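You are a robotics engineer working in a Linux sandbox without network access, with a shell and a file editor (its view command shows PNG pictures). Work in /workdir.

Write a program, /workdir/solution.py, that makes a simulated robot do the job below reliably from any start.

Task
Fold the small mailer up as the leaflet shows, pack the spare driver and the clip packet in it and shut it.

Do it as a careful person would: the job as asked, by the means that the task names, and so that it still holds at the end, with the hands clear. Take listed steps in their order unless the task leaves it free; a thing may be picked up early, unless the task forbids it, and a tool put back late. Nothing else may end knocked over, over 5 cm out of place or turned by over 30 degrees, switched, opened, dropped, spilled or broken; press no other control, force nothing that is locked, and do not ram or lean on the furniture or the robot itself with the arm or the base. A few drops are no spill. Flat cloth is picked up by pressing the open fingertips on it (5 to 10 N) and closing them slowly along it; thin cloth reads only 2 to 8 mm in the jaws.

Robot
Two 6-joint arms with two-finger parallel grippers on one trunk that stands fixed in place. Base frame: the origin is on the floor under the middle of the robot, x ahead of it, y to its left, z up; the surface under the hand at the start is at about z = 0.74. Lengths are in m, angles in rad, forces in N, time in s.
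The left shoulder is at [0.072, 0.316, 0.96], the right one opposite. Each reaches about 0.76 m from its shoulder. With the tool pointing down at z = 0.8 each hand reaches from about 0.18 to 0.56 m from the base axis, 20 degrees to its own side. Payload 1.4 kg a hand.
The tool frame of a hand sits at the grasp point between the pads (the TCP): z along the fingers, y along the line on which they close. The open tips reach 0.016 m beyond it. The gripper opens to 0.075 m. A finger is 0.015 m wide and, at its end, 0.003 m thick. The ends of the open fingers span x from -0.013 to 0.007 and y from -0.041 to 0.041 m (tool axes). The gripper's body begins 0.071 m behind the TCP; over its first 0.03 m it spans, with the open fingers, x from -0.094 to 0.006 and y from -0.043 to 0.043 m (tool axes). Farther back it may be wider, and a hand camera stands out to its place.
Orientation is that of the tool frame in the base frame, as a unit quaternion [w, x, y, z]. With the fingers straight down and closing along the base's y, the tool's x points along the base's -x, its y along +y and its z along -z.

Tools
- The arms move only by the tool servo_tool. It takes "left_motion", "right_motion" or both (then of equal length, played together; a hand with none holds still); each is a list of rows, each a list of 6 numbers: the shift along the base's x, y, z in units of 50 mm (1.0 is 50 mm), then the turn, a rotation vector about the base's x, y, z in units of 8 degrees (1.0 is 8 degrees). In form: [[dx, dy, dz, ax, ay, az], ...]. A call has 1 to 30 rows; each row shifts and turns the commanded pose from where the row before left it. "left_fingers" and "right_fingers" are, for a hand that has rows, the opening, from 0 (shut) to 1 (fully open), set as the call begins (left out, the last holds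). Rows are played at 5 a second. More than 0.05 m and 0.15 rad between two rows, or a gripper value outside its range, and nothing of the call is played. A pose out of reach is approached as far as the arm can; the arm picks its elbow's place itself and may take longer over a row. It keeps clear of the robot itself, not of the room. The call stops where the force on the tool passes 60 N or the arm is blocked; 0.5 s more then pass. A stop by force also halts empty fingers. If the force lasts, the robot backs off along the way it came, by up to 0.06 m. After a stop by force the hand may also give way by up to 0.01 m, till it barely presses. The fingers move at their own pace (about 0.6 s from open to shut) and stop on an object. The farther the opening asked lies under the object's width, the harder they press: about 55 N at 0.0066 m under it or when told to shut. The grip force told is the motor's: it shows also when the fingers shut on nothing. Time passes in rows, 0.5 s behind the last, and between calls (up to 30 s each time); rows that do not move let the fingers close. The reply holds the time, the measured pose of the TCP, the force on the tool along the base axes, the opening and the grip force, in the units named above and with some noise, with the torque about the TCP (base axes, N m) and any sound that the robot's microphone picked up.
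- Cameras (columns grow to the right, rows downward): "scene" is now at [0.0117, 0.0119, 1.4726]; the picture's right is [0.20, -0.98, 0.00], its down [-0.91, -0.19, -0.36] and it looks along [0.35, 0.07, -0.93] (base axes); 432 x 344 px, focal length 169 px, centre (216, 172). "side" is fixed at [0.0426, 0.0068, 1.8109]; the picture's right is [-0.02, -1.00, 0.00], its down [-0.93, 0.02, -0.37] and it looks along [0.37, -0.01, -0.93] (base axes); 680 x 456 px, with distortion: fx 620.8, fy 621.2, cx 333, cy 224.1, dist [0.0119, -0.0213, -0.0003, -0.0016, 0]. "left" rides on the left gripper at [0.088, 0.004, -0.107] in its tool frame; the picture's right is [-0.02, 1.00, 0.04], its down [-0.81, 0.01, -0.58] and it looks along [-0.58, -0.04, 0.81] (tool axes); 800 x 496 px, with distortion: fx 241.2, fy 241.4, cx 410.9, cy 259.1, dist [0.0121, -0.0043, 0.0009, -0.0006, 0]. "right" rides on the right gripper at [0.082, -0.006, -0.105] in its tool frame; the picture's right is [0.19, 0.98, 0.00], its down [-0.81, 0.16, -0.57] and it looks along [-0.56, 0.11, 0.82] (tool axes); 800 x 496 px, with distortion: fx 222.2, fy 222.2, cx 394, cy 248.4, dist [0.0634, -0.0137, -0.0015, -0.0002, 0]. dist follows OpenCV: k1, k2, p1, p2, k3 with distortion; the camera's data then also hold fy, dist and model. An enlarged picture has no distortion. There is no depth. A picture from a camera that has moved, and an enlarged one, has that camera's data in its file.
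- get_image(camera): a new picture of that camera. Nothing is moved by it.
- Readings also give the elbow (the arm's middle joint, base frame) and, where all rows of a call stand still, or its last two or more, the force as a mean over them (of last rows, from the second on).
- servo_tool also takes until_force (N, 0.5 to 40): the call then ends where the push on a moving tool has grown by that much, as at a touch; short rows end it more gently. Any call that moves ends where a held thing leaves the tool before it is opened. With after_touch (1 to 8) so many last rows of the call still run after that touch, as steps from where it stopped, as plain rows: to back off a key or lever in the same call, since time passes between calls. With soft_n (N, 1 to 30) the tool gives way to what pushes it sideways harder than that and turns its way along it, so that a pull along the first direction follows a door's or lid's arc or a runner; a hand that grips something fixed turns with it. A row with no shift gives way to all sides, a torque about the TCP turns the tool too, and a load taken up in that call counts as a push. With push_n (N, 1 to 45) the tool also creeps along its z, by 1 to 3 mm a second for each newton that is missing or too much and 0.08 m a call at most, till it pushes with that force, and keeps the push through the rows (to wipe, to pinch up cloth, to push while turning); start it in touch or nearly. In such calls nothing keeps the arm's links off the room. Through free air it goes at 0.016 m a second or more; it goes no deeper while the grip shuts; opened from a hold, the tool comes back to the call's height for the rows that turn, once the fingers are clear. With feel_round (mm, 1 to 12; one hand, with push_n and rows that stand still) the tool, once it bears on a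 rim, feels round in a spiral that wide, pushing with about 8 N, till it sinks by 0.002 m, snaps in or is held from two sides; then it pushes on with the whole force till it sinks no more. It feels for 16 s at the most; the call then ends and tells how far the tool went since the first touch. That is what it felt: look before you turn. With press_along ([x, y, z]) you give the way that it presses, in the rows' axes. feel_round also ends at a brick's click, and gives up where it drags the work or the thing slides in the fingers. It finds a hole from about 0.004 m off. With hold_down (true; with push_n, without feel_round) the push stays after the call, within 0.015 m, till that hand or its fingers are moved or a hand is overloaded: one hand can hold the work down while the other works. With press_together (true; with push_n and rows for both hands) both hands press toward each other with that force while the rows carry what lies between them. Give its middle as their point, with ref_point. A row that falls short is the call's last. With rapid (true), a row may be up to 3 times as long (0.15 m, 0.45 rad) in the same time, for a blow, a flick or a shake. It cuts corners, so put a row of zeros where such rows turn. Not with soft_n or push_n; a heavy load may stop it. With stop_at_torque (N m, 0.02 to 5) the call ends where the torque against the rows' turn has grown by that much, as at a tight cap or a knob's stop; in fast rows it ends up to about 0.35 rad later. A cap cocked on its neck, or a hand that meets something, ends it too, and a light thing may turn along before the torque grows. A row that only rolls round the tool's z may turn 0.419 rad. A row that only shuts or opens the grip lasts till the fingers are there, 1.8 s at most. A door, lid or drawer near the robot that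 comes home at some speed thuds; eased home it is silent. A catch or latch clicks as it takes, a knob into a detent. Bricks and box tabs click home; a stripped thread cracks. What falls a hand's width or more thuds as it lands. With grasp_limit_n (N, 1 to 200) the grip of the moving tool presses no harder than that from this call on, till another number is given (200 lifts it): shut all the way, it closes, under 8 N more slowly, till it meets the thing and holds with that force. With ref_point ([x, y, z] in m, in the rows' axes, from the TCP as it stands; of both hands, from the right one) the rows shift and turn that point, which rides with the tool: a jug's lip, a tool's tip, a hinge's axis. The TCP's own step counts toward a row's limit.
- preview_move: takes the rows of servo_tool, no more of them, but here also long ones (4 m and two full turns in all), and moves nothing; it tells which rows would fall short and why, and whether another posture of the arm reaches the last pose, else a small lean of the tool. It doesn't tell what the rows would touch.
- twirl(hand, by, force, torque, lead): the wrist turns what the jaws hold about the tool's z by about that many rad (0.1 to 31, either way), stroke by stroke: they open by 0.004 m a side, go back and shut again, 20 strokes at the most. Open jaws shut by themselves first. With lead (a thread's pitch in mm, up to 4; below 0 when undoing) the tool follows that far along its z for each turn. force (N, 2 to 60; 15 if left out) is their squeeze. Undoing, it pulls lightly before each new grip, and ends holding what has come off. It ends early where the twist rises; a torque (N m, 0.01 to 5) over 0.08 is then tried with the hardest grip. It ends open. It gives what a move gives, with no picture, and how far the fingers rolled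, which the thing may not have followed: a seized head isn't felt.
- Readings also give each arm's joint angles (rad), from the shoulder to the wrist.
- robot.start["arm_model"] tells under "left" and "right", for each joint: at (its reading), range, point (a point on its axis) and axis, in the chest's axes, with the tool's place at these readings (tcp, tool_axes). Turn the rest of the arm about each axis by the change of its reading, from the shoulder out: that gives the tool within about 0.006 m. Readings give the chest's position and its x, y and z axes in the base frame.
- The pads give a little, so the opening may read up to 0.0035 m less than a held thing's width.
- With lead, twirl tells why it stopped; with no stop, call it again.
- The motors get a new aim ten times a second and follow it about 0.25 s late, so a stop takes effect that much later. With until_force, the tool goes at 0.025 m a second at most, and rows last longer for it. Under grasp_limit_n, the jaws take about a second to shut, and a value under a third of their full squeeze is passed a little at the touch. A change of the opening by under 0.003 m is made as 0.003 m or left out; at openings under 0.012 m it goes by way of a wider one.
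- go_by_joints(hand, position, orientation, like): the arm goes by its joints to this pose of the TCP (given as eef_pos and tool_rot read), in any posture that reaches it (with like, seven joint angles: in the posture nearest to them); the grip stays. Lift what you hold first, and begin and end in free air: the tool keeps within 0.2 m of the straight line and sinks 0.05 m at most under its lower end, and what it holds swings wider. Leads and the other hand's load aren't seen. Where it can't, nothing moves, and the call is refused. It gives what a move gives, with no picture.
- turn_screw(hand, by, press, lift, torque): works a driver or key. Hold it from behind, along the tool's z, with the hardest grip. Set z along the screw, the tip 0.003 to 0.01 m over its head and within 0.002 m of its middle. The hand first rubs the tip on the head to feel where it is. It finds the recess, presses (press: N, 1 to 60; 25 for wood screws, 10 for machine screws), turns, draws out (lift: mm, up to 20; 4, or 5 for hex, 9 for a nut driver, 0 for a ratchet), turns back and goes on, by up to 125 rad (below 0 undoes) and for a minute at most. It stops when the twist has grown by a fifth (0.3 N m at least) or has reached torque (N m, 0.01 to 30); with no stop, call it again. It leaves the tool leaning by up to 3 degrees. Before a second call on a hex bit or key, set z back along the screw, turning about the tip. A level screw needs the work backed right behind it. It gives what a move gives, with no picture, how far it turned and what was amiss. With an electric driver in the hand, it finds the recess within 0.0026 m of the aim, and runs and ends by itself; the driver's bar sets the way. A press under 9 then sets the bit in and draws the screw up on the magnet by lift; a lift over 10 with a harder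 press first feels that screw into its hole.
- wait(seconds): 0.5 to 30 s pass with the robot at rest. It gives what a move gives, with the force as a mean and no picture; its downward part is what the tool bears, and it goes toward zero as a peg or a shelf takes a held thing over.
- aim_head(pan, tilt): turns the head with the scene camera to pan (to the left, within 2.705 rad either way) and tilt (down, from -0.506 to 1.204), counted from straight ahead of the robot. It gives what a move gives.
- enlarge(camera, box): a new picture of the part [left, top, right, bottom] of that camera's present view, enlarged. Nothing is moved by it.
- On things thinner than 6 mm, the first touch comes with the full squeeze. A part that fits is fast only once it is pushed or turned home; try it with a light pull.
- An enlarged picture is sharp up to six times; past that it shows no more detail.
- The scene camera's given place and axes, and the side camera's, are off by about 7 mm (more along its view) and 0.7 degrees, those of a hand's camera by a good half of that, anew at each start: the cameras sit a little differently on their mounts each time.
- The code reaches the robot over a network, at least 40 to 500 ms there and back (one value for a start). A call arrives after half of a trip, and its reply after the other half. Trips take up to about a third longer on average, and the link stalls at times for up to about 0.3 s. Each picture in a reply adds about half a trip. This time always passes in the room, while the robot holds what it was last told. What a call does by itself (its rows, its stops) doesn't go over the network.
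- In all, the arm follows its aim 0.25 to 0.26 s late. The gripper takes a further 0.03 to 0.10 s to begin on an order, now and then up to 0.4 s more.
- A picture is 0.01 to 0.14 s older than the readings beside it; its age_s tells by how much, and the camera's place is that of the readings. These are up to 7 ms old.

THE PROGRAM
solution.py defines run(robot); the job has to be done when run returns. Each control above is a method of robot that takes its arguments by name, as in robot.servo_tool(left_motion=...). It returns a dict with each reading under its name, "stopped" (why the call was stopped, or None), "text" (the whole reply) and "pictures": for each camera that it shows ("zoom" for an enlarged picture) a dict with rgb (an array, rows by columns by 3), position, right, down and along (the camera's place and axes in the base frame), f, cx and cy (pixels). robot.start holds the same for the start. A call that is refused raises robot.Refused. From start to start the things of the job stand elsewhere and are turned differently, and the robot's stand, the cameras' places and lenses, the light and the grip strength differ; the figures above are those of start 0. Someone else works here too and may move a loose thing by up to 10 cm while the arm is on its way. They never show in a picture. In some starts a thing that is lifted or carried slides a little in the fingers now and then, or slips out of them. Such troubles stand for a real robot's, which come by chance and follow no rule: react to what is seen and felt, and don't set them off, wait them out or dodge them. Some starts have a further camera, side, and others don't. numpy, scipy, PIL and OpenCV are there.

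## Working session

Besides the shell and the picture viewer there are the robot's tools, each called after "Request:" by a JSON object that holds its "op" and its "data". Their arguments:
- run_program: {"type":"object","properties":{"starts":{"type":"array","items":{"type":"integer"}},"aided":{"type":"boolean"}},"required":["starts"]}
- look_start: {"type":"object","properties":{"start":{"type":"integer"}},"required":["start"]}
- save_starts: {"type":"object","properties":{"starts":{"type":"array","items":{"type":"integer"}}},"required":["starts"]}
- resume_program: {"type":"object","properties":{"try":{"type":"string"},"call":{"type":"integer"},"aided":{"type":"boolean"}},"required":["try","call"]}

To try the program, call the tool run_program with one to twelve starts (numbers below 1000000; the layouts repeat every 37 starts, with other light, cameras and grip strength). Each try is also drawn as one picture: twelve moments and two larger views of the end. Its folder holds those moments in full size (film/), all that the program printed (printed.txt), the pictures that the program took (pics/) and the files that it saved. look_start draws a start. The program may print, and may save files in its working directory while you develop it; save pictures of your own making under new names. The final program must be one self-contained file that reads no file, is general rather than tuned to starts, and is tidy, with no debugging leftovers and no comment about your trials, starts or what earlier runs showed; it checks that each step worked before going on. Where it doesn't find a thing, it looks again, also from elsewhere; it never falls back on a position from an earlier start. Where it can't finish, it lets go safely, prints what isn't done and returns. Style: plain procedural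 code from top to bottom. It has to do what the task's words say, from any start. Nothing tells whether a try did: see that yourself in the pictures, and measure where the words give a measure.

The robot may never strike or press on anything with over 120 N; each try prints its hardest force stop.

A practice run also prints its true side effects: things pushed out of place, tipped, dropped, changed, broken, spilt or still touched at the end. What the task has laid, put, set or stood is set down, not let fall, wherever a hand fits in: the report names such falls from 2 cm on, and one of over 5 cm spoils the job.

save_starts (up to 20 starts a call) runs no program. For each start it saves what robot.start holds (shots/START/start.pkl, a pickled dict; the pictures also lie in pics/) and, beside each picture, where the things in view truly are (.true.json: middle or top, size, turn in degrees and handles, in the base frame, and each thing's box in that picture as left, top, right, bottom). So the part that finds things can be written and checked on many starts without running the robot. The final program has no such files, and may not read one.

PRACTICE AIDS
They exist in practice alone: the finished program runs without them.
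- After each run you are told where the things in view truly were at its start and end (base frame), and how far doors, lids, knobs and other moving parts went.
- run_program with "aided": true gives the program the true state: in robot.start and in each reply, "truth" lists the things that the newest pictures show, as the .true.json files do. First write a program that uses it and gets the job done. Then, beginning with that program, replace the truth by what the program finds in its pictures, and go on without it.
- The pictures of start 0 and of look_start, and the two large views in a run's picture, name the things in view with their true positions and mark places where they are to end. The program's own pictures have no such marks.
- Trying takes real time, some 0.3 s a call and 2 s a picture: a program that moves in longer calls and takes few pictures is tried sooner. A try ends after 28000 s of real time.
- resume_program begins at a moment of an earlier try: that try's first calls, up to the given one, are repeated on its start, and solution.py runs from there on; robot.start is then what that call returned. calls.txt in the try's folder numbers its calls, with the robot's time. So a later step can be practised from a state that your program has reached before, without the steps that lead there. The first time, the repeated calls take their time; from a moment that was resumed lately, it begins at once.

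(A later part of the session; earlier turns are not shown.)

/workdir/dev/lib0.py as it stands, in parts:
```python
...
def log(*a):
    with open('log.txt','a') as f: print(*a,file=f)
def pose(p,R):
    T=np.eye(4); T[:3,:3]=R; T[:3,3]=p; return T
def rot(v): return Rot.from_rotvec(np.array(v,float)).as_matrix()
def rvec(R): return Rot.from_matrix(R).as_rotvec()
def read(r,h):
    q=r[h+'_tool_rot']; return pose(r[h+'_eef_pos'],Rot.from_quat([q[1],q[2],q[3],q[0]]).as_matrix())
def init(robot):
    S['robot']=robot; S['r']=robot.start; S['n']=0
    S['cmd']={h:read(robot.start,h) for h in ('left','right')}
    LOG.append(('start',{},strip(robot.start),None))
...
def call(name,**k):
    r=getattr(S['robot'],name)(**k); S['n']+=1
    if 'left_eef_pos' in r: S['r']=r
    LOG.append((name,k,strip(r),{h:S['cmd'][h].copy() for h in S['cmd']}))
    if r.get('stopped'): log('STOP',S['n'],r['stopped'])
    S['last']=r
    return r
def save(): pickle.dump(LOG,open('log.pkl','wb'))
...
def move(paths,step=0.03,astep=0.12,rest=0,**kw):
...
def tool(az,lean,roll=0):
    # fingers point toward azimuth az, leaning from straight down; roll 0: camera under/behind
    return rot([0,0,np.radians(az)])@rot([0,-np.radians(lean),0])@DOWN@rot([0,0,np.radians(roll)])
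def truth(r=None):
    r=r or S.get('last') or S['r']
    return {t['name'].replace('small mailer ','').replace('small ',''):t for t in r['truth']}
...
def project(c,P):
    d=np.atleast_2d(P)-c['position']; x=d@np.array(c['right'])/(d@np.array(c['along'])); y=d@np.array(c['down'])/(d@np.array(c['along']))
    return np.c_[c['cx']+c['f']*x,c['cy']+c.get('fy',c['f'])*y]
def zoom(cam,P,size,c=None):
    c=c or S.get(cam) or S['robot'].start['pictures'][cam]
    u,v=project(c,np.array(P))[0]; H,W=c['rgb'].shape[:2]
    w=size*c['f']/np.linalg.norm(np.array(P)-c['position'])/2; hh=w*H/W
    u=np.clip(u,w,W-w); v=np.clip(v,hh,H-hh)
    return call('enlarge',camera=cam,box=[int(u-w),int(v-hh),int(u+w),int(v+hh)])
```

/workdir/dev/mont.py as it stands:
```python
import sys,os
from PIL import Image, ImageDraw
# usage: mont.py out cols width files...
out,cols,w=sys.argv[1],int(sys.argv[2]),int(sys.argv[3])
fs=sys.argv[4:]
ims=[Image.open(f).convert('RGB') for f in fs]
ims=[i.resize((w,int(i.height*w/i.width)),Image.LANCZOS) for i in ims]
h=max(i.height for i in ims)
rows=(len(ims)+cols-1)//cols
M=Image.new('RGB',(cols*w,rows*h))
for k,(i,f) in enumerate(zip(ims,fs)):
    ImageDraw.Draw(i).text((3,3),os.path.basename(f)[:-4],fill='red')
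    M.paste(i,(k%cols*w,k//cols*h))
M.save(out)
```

View /workdir/v/a.png

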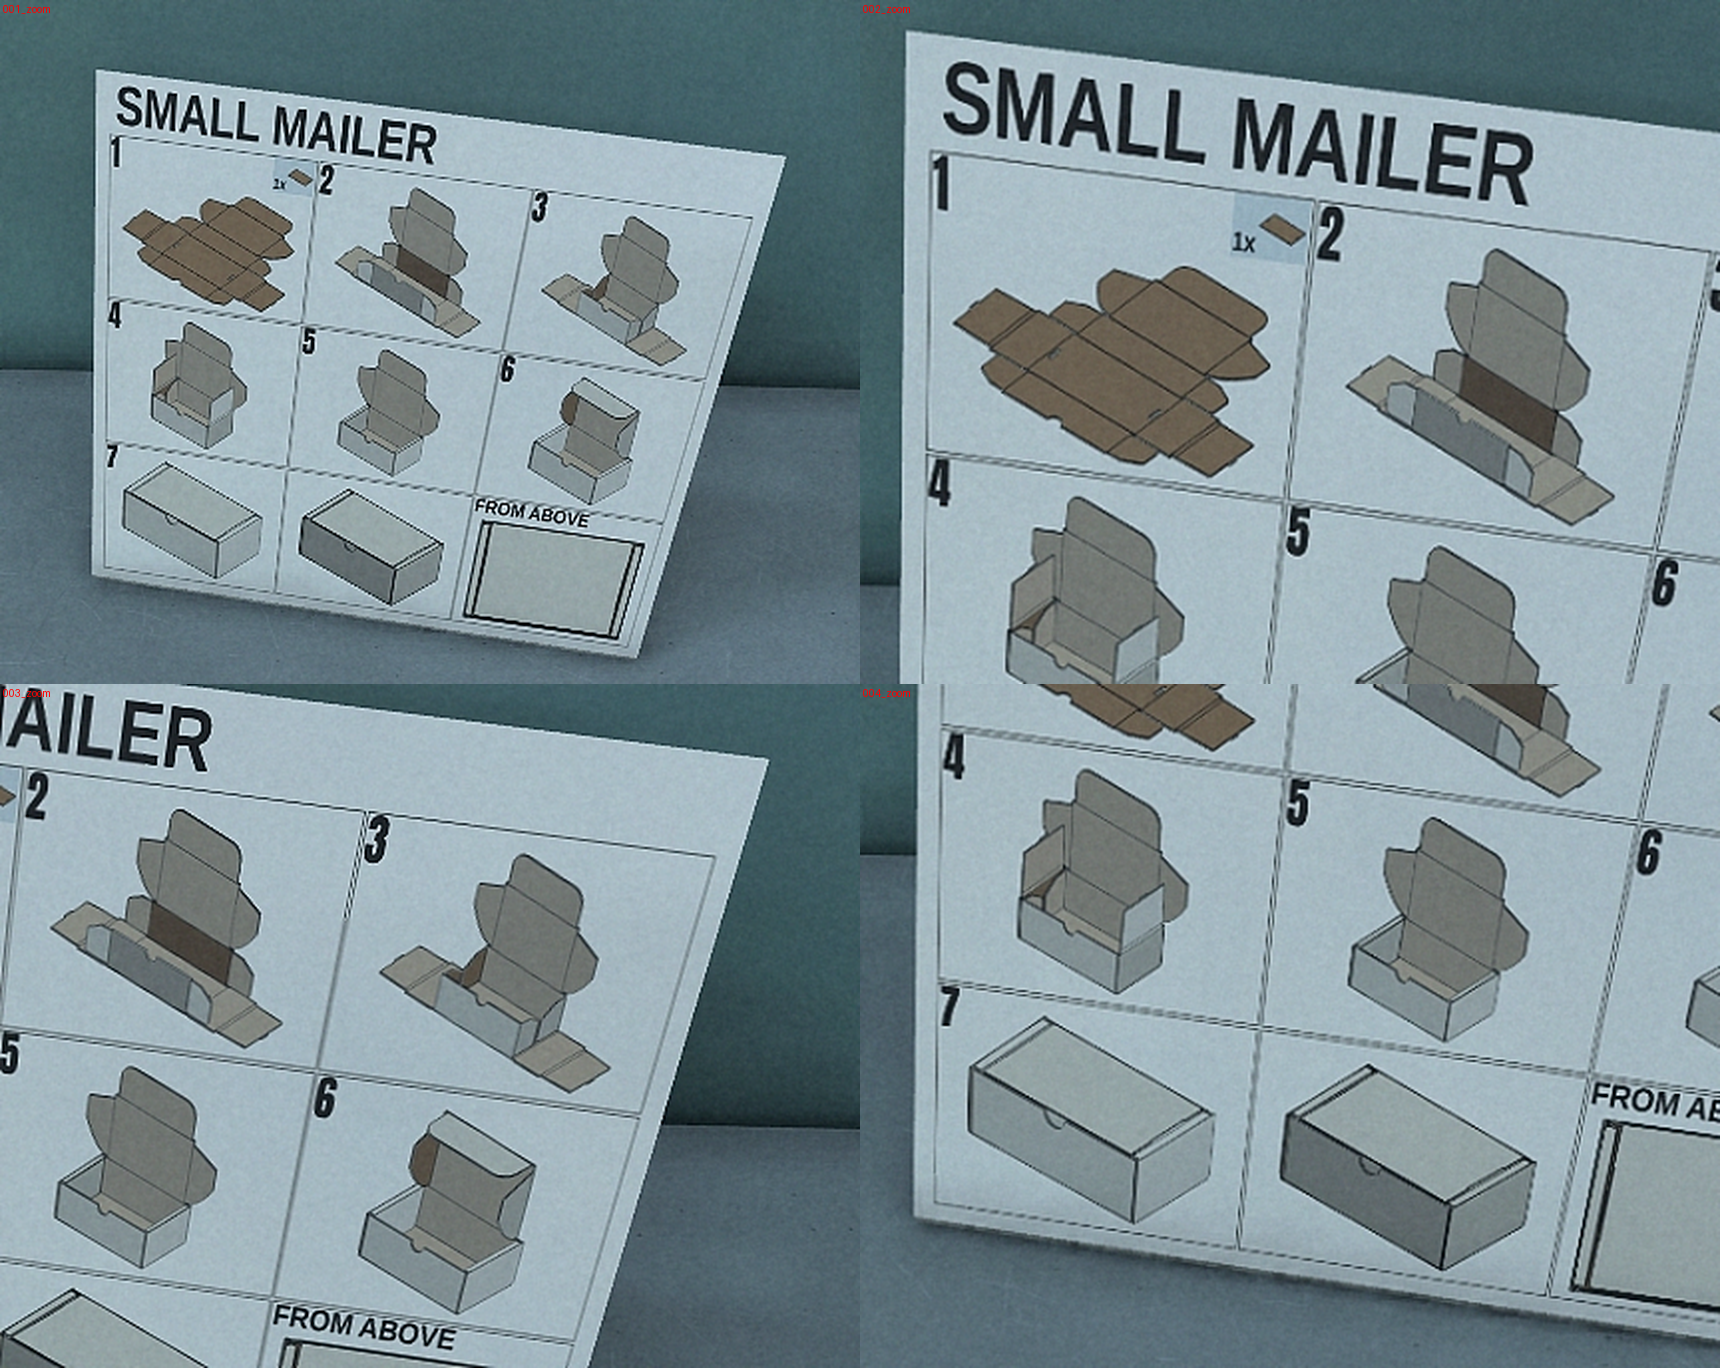

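```bash
cd /workdir; d=runs/004_start6; ls $d/pics/*.png | xargs -n1 basename | tr '\n' ' '; sed -i 's/^fs=sys.argv\[4:\]/fs=[f for f in sys.argv[4:] if os.path.exists(f)]/' dev/mont.py; rm v/a.png
```

```text
000_left.png 000_right.png 000_scene.png 000_side.png 002_zoom.png 003_zoom.png 004_zoom.png 005_zoom.png 006_zoom.png 007_zoom.png 008_zoom.png 009_zoom.png 010_zoom.png 011_zoom.png 012_zoom.png 013_zoom.png 014_zoom.png 017_scene.png 018_zoom.png 020_left.png 023_left.png 025_left.png 028_left.png 030_left.png 033_left.png 035_left.png 038_left.png 040_left.png 043_left.png 045_left.png 047_left.png 050_left.png 054_right.png 056_right.png 058_right.png 061_right.png 063_right.png 066_right.png 068_right.png 071_right.png 073_right.png 076_right.png 078_right.png 080_right.png 083_right.png 
```

```bash
cd /workdir; d=runs/004_start6; python3 dev/mont.py v/a.png 3 600 $d/pics/{002_zoom,007_zoom,018_zoom,020_left,023_left,025_left,030_left,035_left,058_right}.png; sed -n 14,24p $d/calls.txt
```

```text
14 4.5 s enlarge
15 5.7 s aim_head
16 5.9 s get_image
17 6.0 s enlarge
18 9.3 s servo_tool
19 9.4 s get_image
20 11.3 s servo_tool
21 11.5 s get_image
22 14.2 s servo_tool
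23 14.3 s get_image
24 19.0 s servo_tool
```

View /workdir/v/a.png

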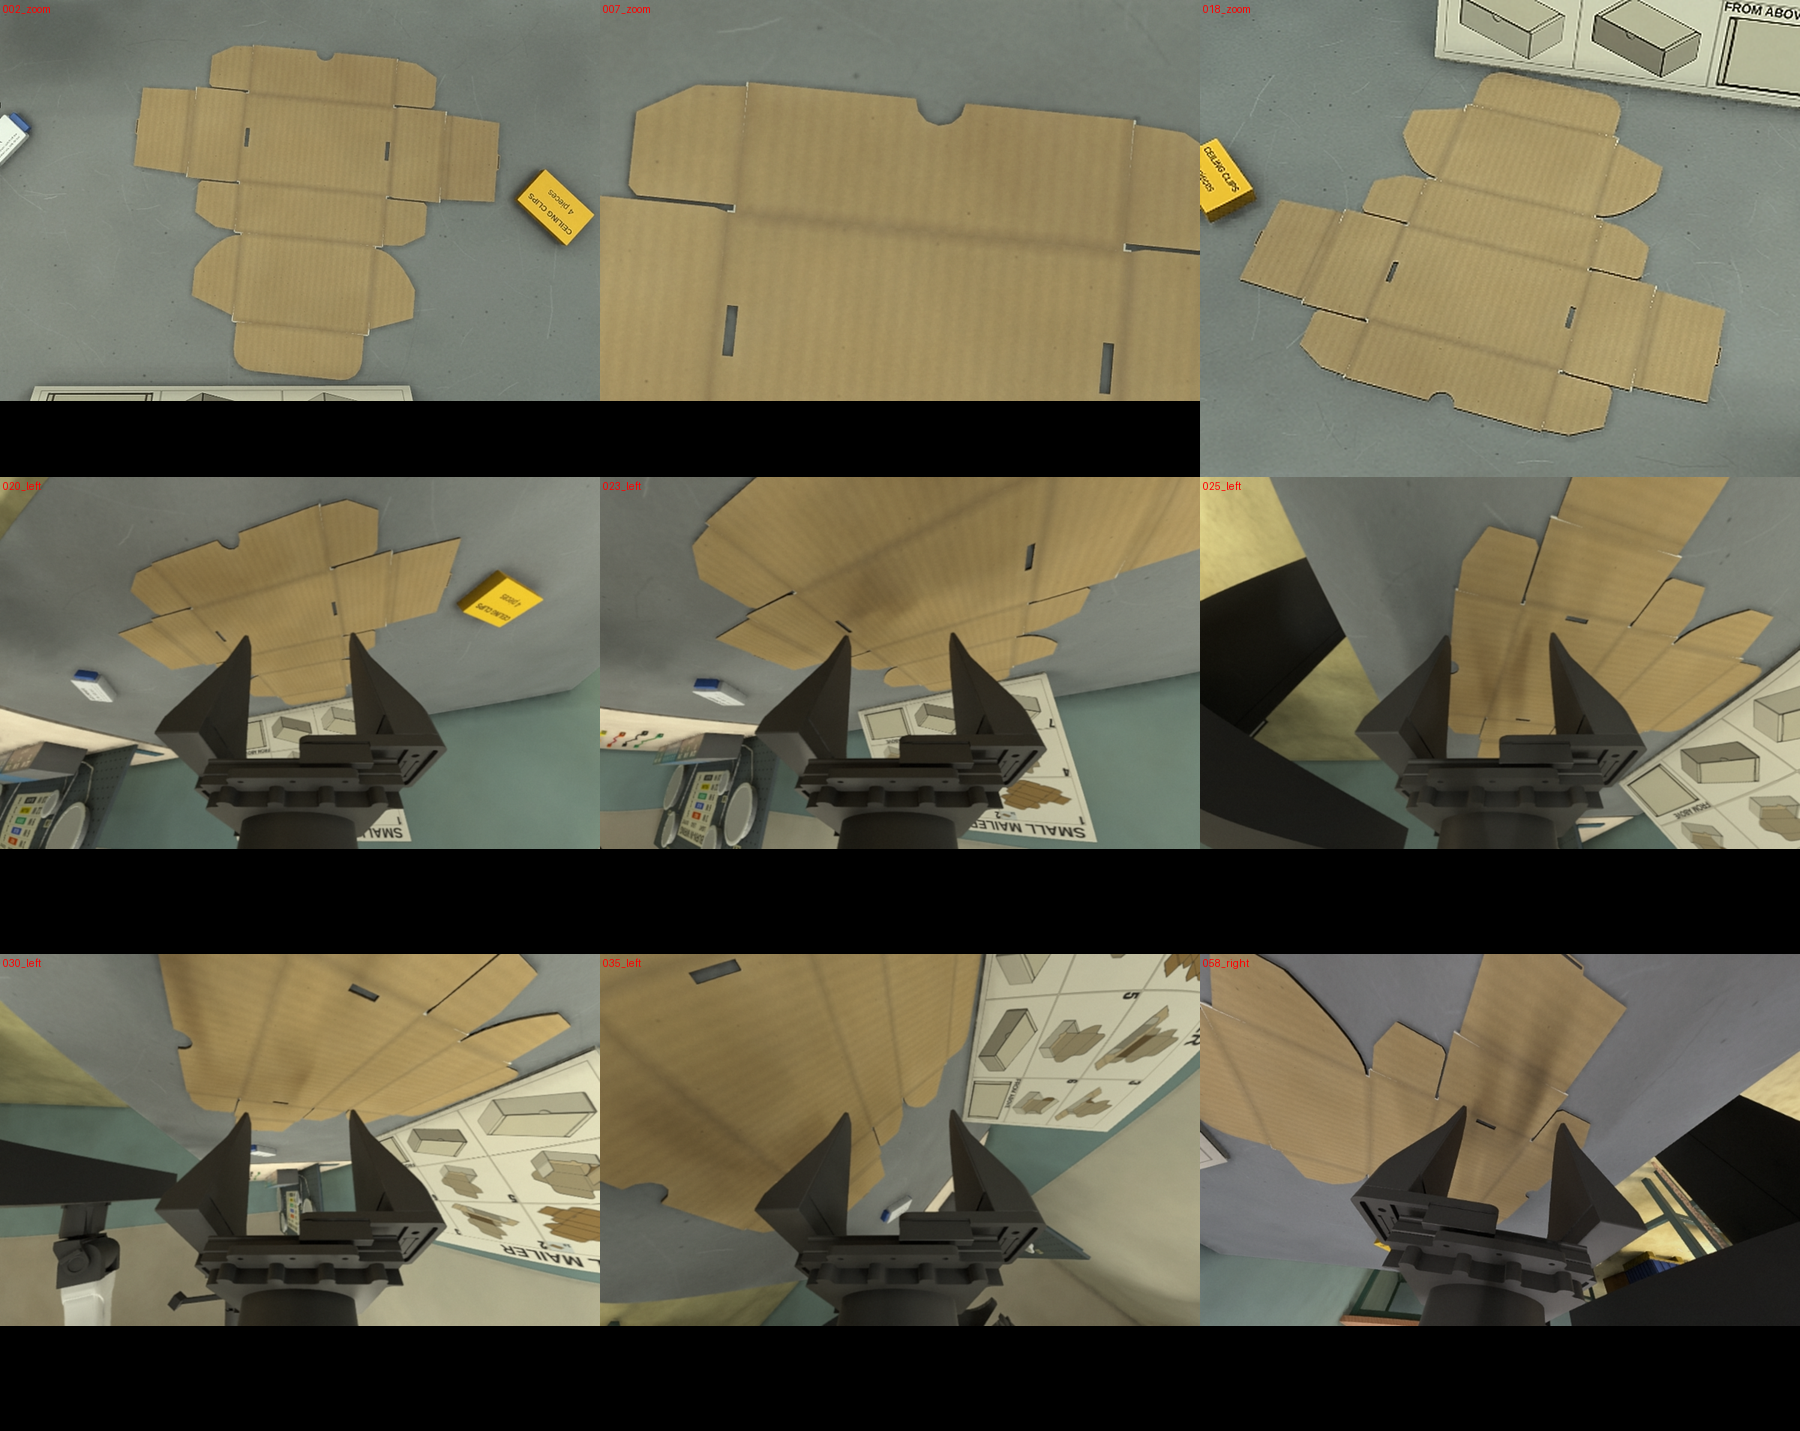

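```bash
cd /workdir; cat > dev/util.py <<'E'
import json,glob,pickle,numpy as np,cv2,os
from PIL import Image
def loadpic(f):
    c=json.load(open(f[:-4]+'.json')); c['rgb']=np.array(Image.open(f).convert('RGB'))
    for k in ('position','right','down','along'): c[k]=np.array(c[k])
    c['file']=f
    return c
def rundir(n): return glob.glob('/workdir/runs/%03d_*'%int(n))[0]
def loadrun(n):
    d=rundir(n); L=pickle.load(open(d+'/log.pkl','rb'))
    fs=[f for f in sorted(glob.glob(d+'/pics/*.png'),key=lambda f:int(os.path.basename(f).split('_')[0])) if not os.path.basename(f).startswith('000')]
    need=[(e,c) for e in L[1:] for c in e[2]['pictures']]
    fs=fs[len(fs)-len(need):]
    for (e,c),f in zip(need,fs):
        assert f.endswith(c+'.png'),(f,c)
        e[2]['pictures'][c]['rgb']=np.array(Image.open(f).convert('RGB')); e[2]['pictures'][c]['file']=f
    return L
E
cat > dev/rect.py <<'E'
from util import *
from lib0 import *
L=loadrun(4)
B=pose([0.466,0.007,0.7462],rot([0,0,np.radians(-106.7)]))
k=4
xs=np.arange(-225,225,1/k); ys=np.arange(275,-125,-1/k)
X,Y=np.meshgrid(xs,ys); P=np.c_[X.ravel(),Y.ravel(),np.full(X.size,1.5)]/1000@B[:3,:3].T+B[:3,3]
acc=np.zeros(X.shape+(3,)); w=np.zeros(X.shape)+1e-9
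for e in L[3:15]:
    c=e[2]['pictures']['zoom']; uv=project(c,P).astype(np.float32).reshape(X.shape+(2,))
    im=cv2.remap(c['rgb'],uv,None,cv2.INTER_CUBIC); m=(uv[...,0]>3)&(uv[...,1]>3)&(uv[...,0]<676)&(uv[...,1]<452)
    acc+=im*m[...,None]; w+=m
im=(acc/w[...,None]).astype(np.uint8)
Image.fromarray(im).save('../v/rect.png')
g=im[...,0].astype(float)-im[...,2]
m=(g>30).astype(np.uint8)
cs,hh=cv2.findContours(m,cv2.RETR_CCOMP,cv2.CHAIN_APPROX_NONE)
for c in cs:
    if cv2.contourArea(c)>800:
        a=cv2.approxPolyDP(c,2.5,True)[:,0]
        print(' '.join('(%.1f,%.1f)'%(xs[u],ys[v]) for u,v in a))
print(L[3][2]['pictures']['zoom']['position'])
o=im[:,800:].copy()
for x in range(-20,230,10):
    for y in range(-120,275,10):
        cv2.circle(o,(int((x+225)*k-800),int((275-y)*k)),2 if x%50==0 and y%50==0 else 0,(255,0,0),-1)
Image.fromarray(o).save('../v/a.png')
E
cd dev; python3 rect.py
```

```text
(-220.5,49.5) (-221.0,14.2) (-224.0,11.5) (-224.0,-4.0) (-221.2,-6.0) (-221.2,-41.5) (-159.0,-45.0) (-158.2,-49.2) (-106.0,-49.8) (-100.8,-48.2) (-97.5,-48.5) (-97.8,-51.8) (-140.5,-51.5) (-144.8,-55.8) (-145.0,-88.0) (-119.2,-102.8) (-98.0,-104.2) (-96.8,-106.2) (-24.2,-106.8) (-22.2,-101.2) (-18.8,-97.8) (-12.5,-96.0) (-7.5,-97.5) (-3.2,-101.8) (-1.8,-107.0) (71.2,-107.5) (73.2,-105.5) (94.5,-104.2) (119.2,-90.0) (119.5,-57.5) (115.2,-53.5) (73.0,-53.2) (72.2,-52.8) (72.8,-50.0) (75.5,-49.8) (81.8,-51.5) (133.2,-51.8) (133.5,-48.2) (135.0,-47.5) (195.8,-45.2) (196.2,-44.5) (196.5,-10.2) (199.5,-7.5) (199.8,8.0) (196.8,11.0) (196.8,46.0) (135.5,49.5) (134.5,50.2) (134.2,53.8) (82.2,54.2) (76.8,52.8) (73.2,53.5) (73.8,56.2) (116.2,55.8) (120.5,59.8) (120.5,92.8) (96.2,107.0) (75.2,108.5) (73.2,110.8) (66.0,111.2) (66.5,113.8) (74.0,114.8) (80.8,117.5) (91.0,124.5) (99.2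,132.8) (110.8,148.2) (115.2,155.5) (115.5,185.8) (67.0,204.2) (67.0,209.8) (62.2,210.8) (62.8,239.5) (61.2,248.2) (57.0,255.0) (49.0,260.8) (40.2,262.5) (-61.2,263.2) (-68.5,261.8) (-75.5,257.2) (-80.8,249.2) (-82.2,242.0) (-82.5,212.0) (-87.0,211.5) (-87.2,205.5) (-136.2,188.0) (-136.5,157.8) (-129.0,145.5) (-120.8,134.5) (-111.8,125.5) (-104.5,120.2) (-97.0,116.8) (-88.2,115.2) (-87.8,113.0) (-88.2,112.2) (-95.2,112.2) (-96.2,110.2) (-118.2,109.0) (-143.0,95.0) (-143.5,62.0) (-139.8,58.2) (-96.8,57.8) (-96.2,55.0) (-99.5,54.2) (-106.0,56.0) (-157.2,56.2) (-158.2,52.0)
(68.0,12.5) (71.5,12.5) (72.2,11.5) (72.0,-8.8) (71.2,-9.5) (67.2,-9.0) (67.2,11.2)
(-95.0,14.0) (-91.2,13.5) (-91.8,-8.0) (-95.5,-8.0) (-96.2,-6.8) (-96.0,13.2)
[ 0.5165 -0.0592  1.8679]
```

View /workdir/v/a.png

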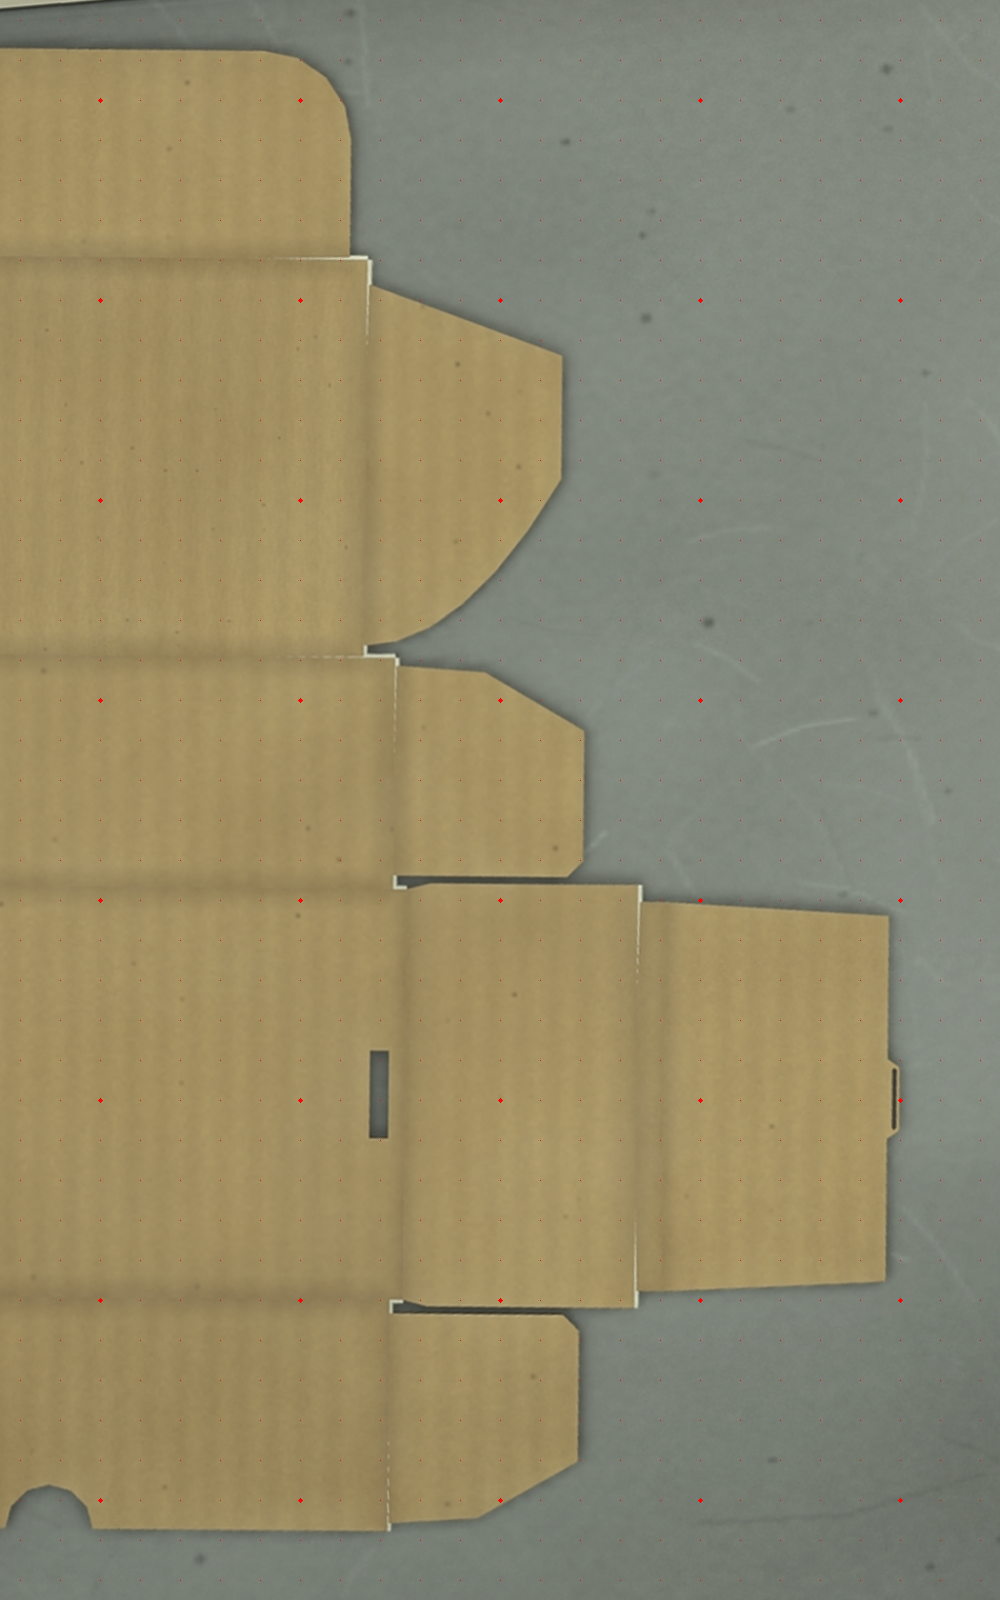

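```bash
cd /workdir; cat > dev/vis0.py <<'E'
import numpy as np, cv2
from scipy.optimize import least_squares
from scipy.ndimage import map_coordinates
HALF=[(0,-98.3),(5.5,-99.8),(9.6,-103.9),(11.1,-109.4),(84.8,-109.4),(85,-107.2),(106.8,-105.8),(132.1,-91.2),(132.1,-58.8),(128,-54.8),(84.8,-54.8),(84.8,-51.5),(88.2,-51.5),(94,-52.9),(146.3,-52.9),(146.3,-48.7),(208.7,-45.6),(208.7,-10.2),(211.9,-7.8),(211.9,7.8),(208.7,10.2),(208.7,45.6),(146.3,48.7),(146.3,52.9),(94,52.9),(88.2,51.5),(84.8,51.5),(84.8,54.8),(128,54.8),(132.1,58.8),(132.1,91.2),(106.8,105.8),(85,107.2),(84.8,109.4),(77,109.4),(77,112.3),(85.5,113.6),(92.6,116.7),(101.4,122.8),(110,131.5),(120,144.6),(125.9,154.4),(125.9,184.7),(77,202.6),(77,209),(72.4,209),(72.4,238.5),(71,246.5),(66.2,254),(58.7,259.1),(50.7,260.7)]
OUT=np.array(HALF+[(-x,y) for x,y in HALF[:0:-1]])/1000
def outline_samples(step=0.004):
    P=[];N=[]
    loops=[OUT]+[np.array([(c-2.35,-10.9),(c-2.35,10.9),(c+2.35,10.9),(c+2.35,-10.9)])/1000 for c in (-81.6,81.6)]
    for O in loops:
        for a,b in zip(O,np.roll(O,-1,0)):
            l=np.linalg.norm(b-a)
            if l<0.005 or abs(a[0]+b[0])>0.42: continue
            n=max(1,int(l/step)); t=(np.arange(n)+.5)/n
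            P+=list(a+np.outer(t,b-a)); N+=[((b-a)[1]/l,-(b-a)[0]/l)]*n
    P=np.array(P);N=np.array(N)
    return np.c_[P,np.full(len(P),.0015)],np.c_[N,np.zeros(len(P))]
OP,ON=outline_samples()
def camT(c):
    R=np.c_[c['right'],c['down'],c['along']]; u,_,vt=np.linalg.svd(R)
    return pose(c['position'],u@vt)
def pix(c,Q):
    z=np.maximum(Q[:,2],1e-3); x=Q[:,0]/z; y=Q[:,1]/z
    if c.get('dist') is not None:
        k1,k2,p1,p2,k3=c['dist']; r=np.minimum(x*x+y*y,4.5); g=1+r*(k1+r*(k2+r*k3))
        x,y=x*g+2*p1*x*y+p2*(r+2*x*x),y*g+p1*(r+2*y*y)+2*p2*x*y
    return np.c_[c['cx']-.5+c['f']*x,c['cy']-.5+c.get('fy',c['f'])*y]
def ap(T,P): return np.asarray(P)@T[:3,:3].T+T[:3,3]
def tw(x): return pose(x[:3],rot(x[3:6]))
inv=np.linalg.inv
def samp(im,uv): return map_coordinates(im,[uv[...,1],uv[...,0]],order=1,mode='nearest')
def flat_edges(c,M,reach):
    if 'feat' not in c:
        a=c['rgb'].astype(np.float32); c['feat']=cv2.GaussianBlur(a[...,0]-a[...,2],(0,0),0.8); c['lum']=cv2.GaussianBlur(a.mean(2),(0,0),1)
        lvl=np.median(c['lum'][c['feat']>np.percentile(c['feat'],97)*.7])
        dark=cv2.morphologyEx((c['lum']<.6*lvl).astype(np.uint8),cv2.MORPH_OPEN,np.ones((7,7),np.uint8))
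        c['occ']=cv2.dilate(dark,np.ones((9,9),np.uint8)).astype(np.float32)
    Q=ap(M,OP); uv=pix(c,Q); t=pix(c,ap(M,OP+1e-4*np.cross([0,0,1],ON)))-uv
    n=np.c_[t[:,1],-t[:,0]]; n/=np.linalg.norm(n,axis=1)[:,None]+1e-12
    o=np.sum(n*(pix(c,ap(M,OP+1e-3*ON))-uv),1); n*=np.sign(o)[:,None]
    H,W=c['feat'].shape
    narrow=(np.abs(OP[:,0])<.131)&(np.abs(OP[:,1])<.056)
    ok=(Q[:,2]>.02)&(uv[:,0]>4)&(uv[:,0]<W-5)&(uv[:,1]>4)&(uv[:,1]<H-5)&(np.hypot(Q[:,0],Q[:,1])<1.9*Q[:,2])&(~narrow|((np.abs(o)>1.5)&(reach<6)))
    s=np.arange(-reach,reach+.01,.5); G=uv[:,None]+s[None,:,None]*n[:,None]
    g=samp(c['feat'],G-n[:,None])-samp(c['feat'],G+n[:,None])
    k=np.clip(g.argmax(1),1,len(s)-2); i=np.arange(len(k))
    a,b,d=g[i,k-1],g[i,k],g[i,k+1]
    off=s[k]+.5*np.clip(.5*(a-d)/np.minimum(a-2*b+d,-1e-6),-1,1)
    e=uv+off[:,None]*n
    ok&=(b>12)&(samp(c['occ'],e)<.1)
    return OP[ok],e[ok],n[ok]
def fit_flat(c,M,reaches=(30,20,12,6,3,2.5)):
    for reach in reaches:
        P,e,n=flat_edges(c,M,reach)
        f=lambda x: np.sum((pix(c,ap(tw(x)@M,P))-e)*n,1)
        r=least_squares(lambda x:np.r_[f(x),x[:3]/.01*(reach/3),x[3:]/.1],np.zeros(6),loss='cauchy',f_scale=max(.4,reach/6),x_scale=.01)
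        M=tw(r.x)@M
    res=np.sum((pix(c,ap(M,P))-e)*n,1)
    return M,(P,e,n),np.median(np.abs(res))
def fk(m,q):
    T=np.eye(4)
    for a,p,d in zip(m['axis'],m['point'],np.array(q)-m['at']):
        a=np.array(a,float)
        if not a.any(): continue
        R=rot(a/np.linalg.norm(a)*d); T=T@pose(p-R@np.array(p),R)
    u,_,vt=np.linalg.svd(np.array(m['tool_axes']).T)
    return pose([0,0,.96],np.eye(3))@T@pose(m['tcp'],u@vt)
E
cat > dev/k1.py <<'E'
from util import *
import sys
exec(open('lib0.py').read()); exec(open('vis0.py').read())
np.set_printoptions(precision=2)
L=loadrun(sys.argv[1])
m=truth(L[0][2])['mailer']; B=pose(m['centre'],rot([0,0,np.radians(m['yaw'])]))
D=[]
for e in L:
    if 'left_eef_pos' in e[2]: r=e[2]
    if e[0]=='get_image' and e[1]['camera'] in('left','right'):
        h=e[1]['camera']; c=e[2]['pictures'][h]; C=camT(c); T=read(r,h)
        M,obs,res=fit_flat(c,inv(C)@B)
        Tt=B@inv(M)@inv(C)@T
        F=fk(L[0][2]['arm_model'][h],r[h+'_joint angles'])
        print(h,len(obs[0]),'%.2f'%res,'dp',(Tt[:3,3]-T[:3,3])*1000,'dr base',np.degrees(rvec(Tt[:3,:3]@T[:3,:3].T)),'tool',np.degrees(rvec(T[:3,:3].T@Tt[:3,:3])),'fk',(F[:3,3]-T[:3,3])*1000,np.degrees(rvec(F[:3,:3]@T[:3,:3].T)))
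        D.append((h,{k:v for k,v in c.items() if k not in('rgb','feat','lum','occ')},obs,T,np.array(r[h+'_joint angles']),M))
pickle.dump((D,B,L[0][2]['arm_model']),open('k1_%s.pkl'%sys.argv[1],'wb'))
E
cd dev; time python3 k1.py 4
```

```text
left 279 0.16 dp [-1.01 -6.58  0.95] dr base [ 0.99 -3.14 -0.78] tool [-2.25 -2.22  1.2 ] fk [-0.21  0.29 -0.16] [-0.02  0.04  0.09]
left 256 0.16 dp [-2.73 -6.54  1.96] dr base [ 0.79 -3.06 -0.37] tool [-2.28 -1.85  1.23] fk [-0.13  0.8  -0.12] [0.06 0.13 0.08]
left 220 0.15 dp [-2.14 -7.37  1.41] dr base [ 0.94 -3.22 -1.34] tool [-3.22  0.94  1.34] fk [-0.19  0.74 -0.18] [0.07 0.08 0.17]
left 167 0.12 dp [ 0.41 -5.49 -0.92] dr base [ 1.11 -3.19 -1.37] tool [ 0.62 -3.33  1.35] fk [-0.73 -0.13 -0.05] [-0.03 -0.04 -0.12]
left 237 0.13 dp [-3.3  -5.51  2.11] dr base [ 1.53 -3.26 -0.35] tool [-2.66  0.92  2.28] fk [-0.4  -0.23 -0.66] [-0.02  0.06 -0.1 ]
left 263 0.13 dp [-2.36 -6.61  5.86] dr base [ 0.55 -2.87 -0.2 ] tool [-0.32 -2.87  0.5 ] fk [ 0.17 -0.18  0.49] [-0.15 -0.02 -0.09]
left 168 0.08 dp [-7.94 -5.45  7.62] dr base [ 0.68 -2.8   0.41] tool [-2.19  1.45  1.25] fk [-0.21  0.6  -0.33] [0.15 0.01 0.09]
left 200 0.14 dp [-4.06 -4.73  6.01] dr base [ 0.68 -3.03  0.03] tool [ 1.77 -1.98  1.6 ] fk [-0.35  0.24 -0.48] [0.04 0.06 0.07]
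left 278 0.18 dp [-0.93 -6.21  1.2 ] dr base [ 0.99 -3.12 -0.72] tool [-2.24 -2.21  1.15] fk [-0.63  0.55 -0.48] [0.09 0.07 0.01]
left 297 0.17 dp [-0.21 -6.31  1.92] dr base [ 1.17 -3.16 -0.91] tool [-2.39 -2.16  1.35] fk [-0.    0.02 -0.15] [ 0.06 -0.02  0.04]
left 278 0.21 dp [-0.91 -6.25  0.97] dr base [ 0.99 -3.12 -0.74] tool [-2.25 -2.2   1.17] fk [-0.    0.41 -0.27] [0.04 0.04 0.08]
left 249 0.18 dp [-0.64 -6.33  1.4 ] dr base [ 1.02 -3.08 -0.82] tool [-2.24 -2.16  1.26] fk [-0.3  -0.31 -0.43] [-0.03 -0.   -0.12]
left 276 0.19 dp [-0.87 -6.51  1.07] dr base [ 1.01 -3.11 -0.82] tool [-2.26 -2.17  1.23] fk [0.18 0.35 0.  ] [ 0.04 -0.05  0.06]
right 254 0.13 dp [ 2.18 -7.97 -1.99] dr base [-0.62  1.7   1.49] tool [-0.57  1.79 -1.41] fk [-0.05  0.28  0.13] [-0.01  0.02  0.03]
right 233 0.17 dp [ 3.32 -9.43 -4.07] dr base [-1.25  1.42  1.51] tool [-0.46  1.89 -1.44] fk [-0.22 -0.14 -0.46] [ 0.04 -0.03  0.09]
right 201 0.18 dp [ 4.83 -2.26 -2.37] dr base [-0.27  1.63  1.53] tool [-1.62  0.28 -1.53] fk [-0.37 -0.28 -0.13] [0.08 0.15 0.04]
right 222 0.14 dp [-3.16 -5.38 -0.75] dr base [0.16 1.71 1.6 ] tool [ 0.72  1.55 -1.6 ] fk [-0.06 -0.29 -0.2 ] [-0.01 -0.04 -0.03]
right 216 0.10 dp [ 4.04 -3.38 -3.3 ] dr base [-0.68  0.56  1.51] tool [-1.22  0.77 -0.98] fk [ 0.21 -0.29  0.19] [ 0.02  0.07 -0.05]
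right 224 0.13 dp [-0.16 -9.51 -5.18] dr base [-1.64  1.89  1.49] tool [ 0.48  1.9  -2.15] fk [ 0.16  0.19 -0.2 ] [ 0.04 -0.02 -0.08]
right 157 0.09 dp [ 4.37 -1.46 -3.98] dr base [-2.08  0.87  1.69] tool [-1.94 -0.01 -2.04] fk [-0.    0.5  -0.05] [-0.05  0.03  0.04]
right 176 0.09 dp [ -3.9   -5.14 -10.19] dr base [-1.63  1.06  1.86] tool [ 1.64  1.1  -1.84] fk [ 0.62 -0.17  0.26] [ 0.09 -0.03 -0.12]
right 257 0.14 dp [ 2.14 -7.87 -2.28] dr base [-0.58  1.73  1.47] tool [-0.61  1.79 -1.38] fk [ 0.01 -0.37 -0.06] [-0.06  0.04  0.05]
right 228 0.14 dp [ 1.1  -4.83 -1.21] dr base [-0.54  1.57  1.74] tool [-0.62  1.62 -1.66] fk [-0.14 -0.51 -0.14] [-0.1  -0.01 -0.01]
right 256 0.13 dp [ 2.33 -8.03 -2.19] dr base [-0.58  1.7   1.47] tool [-0.6   1.76 -1.39] fk [ 0.22 -0.33 -0.23] [ 0.04  0.03 -0.02]
right 204 0.16 dp [ 2.14 -7.89 -1.79] dr base [-0.6   1.76  1.54] tool [-0.63  1.83 -1.45] fk [0.24 0.07 0.12] [ 0.07 -0.02 -0.02]
right 254 0.15 dp [ 1.91 -7.57 -2.11] dr base [-0.6   1.75  1.53] tool [-0.61  1.82 -1.44] fk [-0.16 -0.14 -0.14] [-0.06  0.02  0.  ]
real	0m2.481s
user	0m2.322s
sys	0m0.306s
```

```bash
cd /workdir; cat > dev/k2.py <<'E'
from util import *
import sys
exec(open('lib0.py').read()); exec(open('vis0.py').read())
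np.set_printoptions(precision=2)
D,B,AM=pickle.load(open('k1_%s.pkl'%sys.argv[1],'rb'))
J=[0,1,3,4,5,6]
def chain(m,q):
    T=pose([0,0,.96],np.eye(3)); A=[];P=[]
    for j in J:
        a=np.array(m['axis'][j]); a=a/np.linalg.norm(a); p=np.array(m['point'][j])
        A.append(T[:3,:3]@a); P.append(ap(T,p))
        R=rot(a*(q[j]-m['at'][j])); T=T@pose(p-R@p,R)
    return np.array(A),np.array(P),ap(T,m['tcp'])
def grav(m,q):
    A,P,t=chain(m,q)
    cs=[(1,1.3,(P[1]+P[2])/2),(2,1.0,(P[2]+P[3])/2),(3,.45,(P[3]+P[4])/2),(4,.4,P[5]),(5,.6,P[5]*.7+t*.3)]
    return np.array([sum(np.cross(c-P[j],[0,0,-9.8*w])@A[j] for k,w,c in cs if k>=j) for j in range(6)])
G=[grav(AM[d[0]],d[4]) for d in D]
def model(x,d,g,use):
    h,c,obs,T,q,M=d; y=x[6:][:30] if h=='left' else x[6:][30:]
    dq=np.zeros(7); dq[J]=y[:6]+use[0]*y[12:18]*g+use[1]*y[18:24]*(q[J]-[.5,.7,1.5,.7,1.57,0])
    Tt=pose([.06,.3 if h=='left' else -.3,.92],np.eye(3))@tw(use[2]*y[24:30])@pose([-.06,-.3 if h=='left' else .3,-.92],np.eye(3))@fk(AM[h],q+dq)@inv(fk(AM[h],q))@T
    C=Tt@inv(T)@camT(c)@tw(y[6:12])
    Cm=B@tw(x[:6])@inv(M)
    X=inv(camT(c))@T
    E1=C@X;E2=Cm@X
    return np.r_[(E1[:3,3]-E2[:3,3])*1000,np.degrees(rvec(E1[:3,:3]@E2[:3,:3].T))*4]
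for use in ([0,0,0],[1,0,0],[1,1,0],[1,0,1]):
    pr=np.r_[[.0003]*3,1e-4,1e-4,.005,np.tile(np.r_[[.03]*6,[.004]*3,[.01]*3,[.005]*6,[.02]*6,[.005]*3,[.02]*3],2)]
    r=least_squares(lambda x:np.r_[np.concatenate([model(x,d,g,use) for d,g in zip(D,G)])/.3,x/pr],np.zeros(66),x_scale=pr,max_nfev=8)
    E=np.array([model(r.x,d,g,use) for d,g in zip(D,G)])
    print(use,'rms',E.std(0),'max',np.abs(E).max(0),'B',r.x[:3]*1000,np.degrees(r.x[5]))
    for y in (r.x[6:36],r.x[36:]): print('  dq',np.degrees(y[:6]),'cam',y[6:9]*1000,np.degrees(y[9:12]),'sag',np.degrees(y[12:18]),'gain',y[18:24]*100,'base',y[24:27]*1000,np.degrees(y[27:]))
print(G[0],G[6])
E
cd dev; time python3 k2.py 4
```

```text
[0, 0, 0] rms [0.59 0.91 0.62 0.67 0.41 0.62] max [1.3  1.93 2.22 1.71 1.   1.64] B [1.58 1.67 0.09] -0.5529320012868589
  dq [ 1.72 -0.85  1.62 -2.91  2.61 -0.19] cam [-1.04  1.97 -0.65] [ 0.1  -0.14 -0.03] sag [ 0.  0. -0. -0.  0.  0.] gain [-0.  0.  0. -0. -0.  0.] base [-0. -0.  0.] [-0. -0.  0.]
  dq [-0.76  1.15 -1.15  1.62 -0.72 -1.7 ] cam [-4.24  0.33 -0.95] [ 0.17  0.01 -0.11] sag [0. 0. 0. 0. 0. 0.] gain [0. 0. 0. 0. 0. 0.] base [0. 0. 0.] [0. 0. 0.]
[1, 0, 0] rms [0.51 0.81 0.33 0.46 0.49 0.61] max [1.25 2.04 0.72 1.38 1.13 1.53] B [0.93 1.33 0.04] -0.47353747066703644
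  dq [ 1.67 -2.68  1.7  -3.02  2.6  -0.17] cam [-1.06  1.13  0.54] [ 0.17 -0.13 -0.04] sag [0.   0.15 0.05 0.3  0.61 0.05] gain [-0.  0.  0.  0. -0. -0.] base [0. 0. 0.] [ 0.  0. -0.]
  dq [-0.68  1.17 -1.94  1.58 -0.72 -1.7 ] cam [-4.12 -0.4  -0.09] [ 0.22  0.02 -0.11] sag [ 0.   -0.02  0.15  0.46 -0.1   0.04] gain [0. 0. 0. 0. 0. 0.] base [0. 0. 0.] [0. 0. 0.]
[1, 1, 0] rms [0.39 0.62 0.35 0.48 0.44 0.64] max [0.99 1.44 0.88 1.33 1.08 1.67] B [0.42 1.42 0.27] -0.4755954322987386
  dq [ 1.62 -1.18  1.19 -2.99  2.58 -0.24] cam [-1.03  1.35  0.58] [ 0.11 -0.12 -0.05] sag [-0.   -0.01  0.17  0.32  0.01  0.03] gain [-0.43  1.51 -0.37 -0.08 -0.97 -0.  ] base [-0. -0. -0.] [0. 0. 0.]
  dq [-0.54  0.72 -2.68  1.81 -0.72 -1.67] cam [-4.35  0.28 -0.02] [ 0.12 -0.02 -0.1 ] sag [-0.    0.04  0.29  0.06  0.1   0.02] gain [-2.7  -0.67  0.1  -0.37 -0.74  0.15] base [0. 0. 0.] [0. 0. 0.]
[1, 0, 1] rms [0.36 0.61 0.17 0.24 0.23 0.45] max [0.7  1.05 0.37 0.55 0.48 0.7 ] B [ 0.    0.01 -0.  ] -0.12364112398942202
  dq [ 0.68 -0.6   0.24 -2.68  2.05 -0.32] cam [-0.67  1.37  0.48] [ 0.22 -0.15 -0.08] sag [0.   0.06 0.07 0.31 0.4  0.06] gain [-0. -0.  0. -0. -0.  0.] base [-7.77 -0.69  0.48] [ 0.29 -0.57 -0.3 ]
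  dq [-0.39 -0.29 -0.25  1.07 -1.1  -1.83] cam [-4.5  -0.58 -0.12] [ 0.15  0.03 -0.08] sag [0.   0.05 0.14 0.36 0.24 0.06] gain [-0.  0.  0.  0. -0.  0.] base [ 4.41  3.03 -0.38] [-0.26 -0.33 -0.18]
[ 0.    9.73  4.92  0.26  0.   -0.  ] [ 0.    9.55  4.63  1.08 -0.08  0.05]
real	0m20.864s
user	0m23.352s
sys	0m0.088s
```

```bash
cd /workdir; cat > dev/e2.py <<'E'
def run(robot):
    init(robot)
    move({'left':pose([.3,.35,.95],tool(0,0)),'right':pose([.3,-.45,.95],tool(0,0))})
    c=robot.start['pictures']['side']
    for roll in (0,90):
      for g in (1,0):
        T=pose([.52,-.06,1.15],tool(-38,90,roll))
        move({'left':T},rest=4,left_fingers=g)
        zoom('side',ap(T,[-.02,0,-.08]),0.45)
        zoom('side',ap(T,[-.01,0,-.025]),0.17)
        call('get_image',camera='left')
        call('enlarge',camera='left',box=[290,170,510,306])
    save()
E
cat dev/lib0.py dev/vis0.py dev/e2.py > solution.py
```

```text
(no output)
```

Request:
{"op": "run_program", "data": {"starts": [6]}}

```text
start 6: the program ran to its end; ended at 19 s after 21 calls; force stops 0; side effects: none; picture: runs/005_start6/film.png
truly, at the start (base frame, m): small mailer middle [0.466, 0.007, 0.746], turned -107.0 degrees; spare driver middle [0.401, -0.362, 0.754], turned 126.0 degrees; small mailer inside top [0.47, 0.006, 0.748], turned -107.0 degrees; clip packet middle [0.589, 0.258, 0.753], turned -145.0 degrees; small mailer right front ear middle [0.359, -0.073, 0.746], turned to -0.0 degrees (shut 90.0, open 0.0); small mailer right inner wall middle [0.414, -0.167, 0.746], turned to -0.0 degrees (shut 90.0, open 0.0); small mailer right wall top middle [0.423, -0.137, 0.746], turned to -0.0 degrees (shut 90.0, open 0.0); small mailer right outer wall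 middle [0.432, -0.106, 0.746], turned to -0.0 degrees (shut 90.0, open 0.0); small mailer front wall middle [0.389, 0.03, 0.746], turned to 0.0 degrees (shut 90.0, open 0.0); small mailer right back ear middle [0.511, -0.119, 0.746], turned to 0.0 degrees (shut 90.0, open 0.0); small mailer back wall middle [0.543, -0.017, 0.746], turned to -0.0 degrees (shut 90.0, open 0.0); small mailer right lid wing middle [0.591, -0.133, 0.746], turned to 0.0 degrees (shut 90.0, open 0.0); small mailer left front ear middle [0.422, 0.132, 0.746], turned to -0.0 degrees (shut 90.0, open 0.0); small mailer left outer wall middle [0.5, 0.119, 0.746], turned to -0.0 degrees (shut 90.0, open 0.0); small mailer lid middle [0.619, -0.039, 0.746], turned to -0.0 degrees (shut 90.0, open 0.0); small mailer left back ear middle [0.573, 0.087, 0.746], turned to 0.0 degrees (shut 90.0, open 0.0)
truly, at the end (base frame, m): small mailer middle [0.466, 0.007, 0.746], turned -107.0 degrees; spare driver middle [0.401, -0.362, 0.754], turned 126.0 degrees; small mailer inside top [0.47, 0.006, 0.748], turned -107.0 degrees; clip packet middle [0.589, 0.258, 0.753], turned -145.0 degrees; small mailer right inner wall middle [0.414, -0.167, 0.746], turned to -0.0 degrees (shut 90.0, open 0.0); small mailer right wall top middle [0.423, -0.137, 0.746], turned to -0.0 degrees (shut 90.0, open 0.0); small mailer right outer wall middle [0.432, -0.106, 0.746], turned to -0.0 degrees (shut 90.0, open 0.0); small mailer back wall middle [0.543, -0.017, 0.746], turned to -0.0 degrees (shut 90.0, open 0.0); small mailer right back ear middle [0.511, -0.119, 0.746], turned to 0.0 degrees (shut 90.0, open 0.0); small mailer right front ear middle [0.359, -0.073, 0.746], turned to -0.0 degrees (shut 90.0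, open 0.0); small mailer right lid wing middle [0.591, -0.133, 0.746], turned to 0.0 degrees (shut 90.0, open 0.0); small mailer lid middle [0.619, -0.039, 0.746], turned to -0.0 degrees (shut 90.0, open 0.0); small mailer front wall middle [0.389, 0.03, 0.746], turned to 0.0 degrees (shut 90.0, open 0.0); small mailer left back ear middle [0.573, 0.087, 0.746], turned to 0.0 degrees (shut 90.0, open 0.0)
truly, parts that move: small mailer right front ear turns from 90 (shut) to 0 (open) degrees: -0 at the start, -0 to -0 on the way, -0 at the end; small mailer right inner wall turns from 90 (shut) to 0 (open) degrees: -0 at the start, -0 to -0 on the way, -0 at the end; small mailer right wall top turns from 90 (shut) to 0 (open) degrees: -0 at the start, -0 to -0 on the way, -0 at the end; small mailer right outer wall turns from 90 (shut) to 0 (open) degrees: -0 at the start, -0 to -0 on the way, -0 at the end; small mailer front wall turns from 90 (shut) to 0 (open) degrees: 0 at the start, 0 to 0 on the way, 0 at the end; small mailer right back ear turns from 90 (shut) to 0 (open) degrees: 0 at the start, 0 to 0 on the way, 0 at the end; small mailer back wall turns from 90 (shut) to 0 (open) degrees: -0 at the start, -0 to -0 on the way, -0 at the end; small mailer right lid wing turns from 90 (shut) to 0 (open) degrees: 0 at the start, 0 to 0 on the way, 0 at the end
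```

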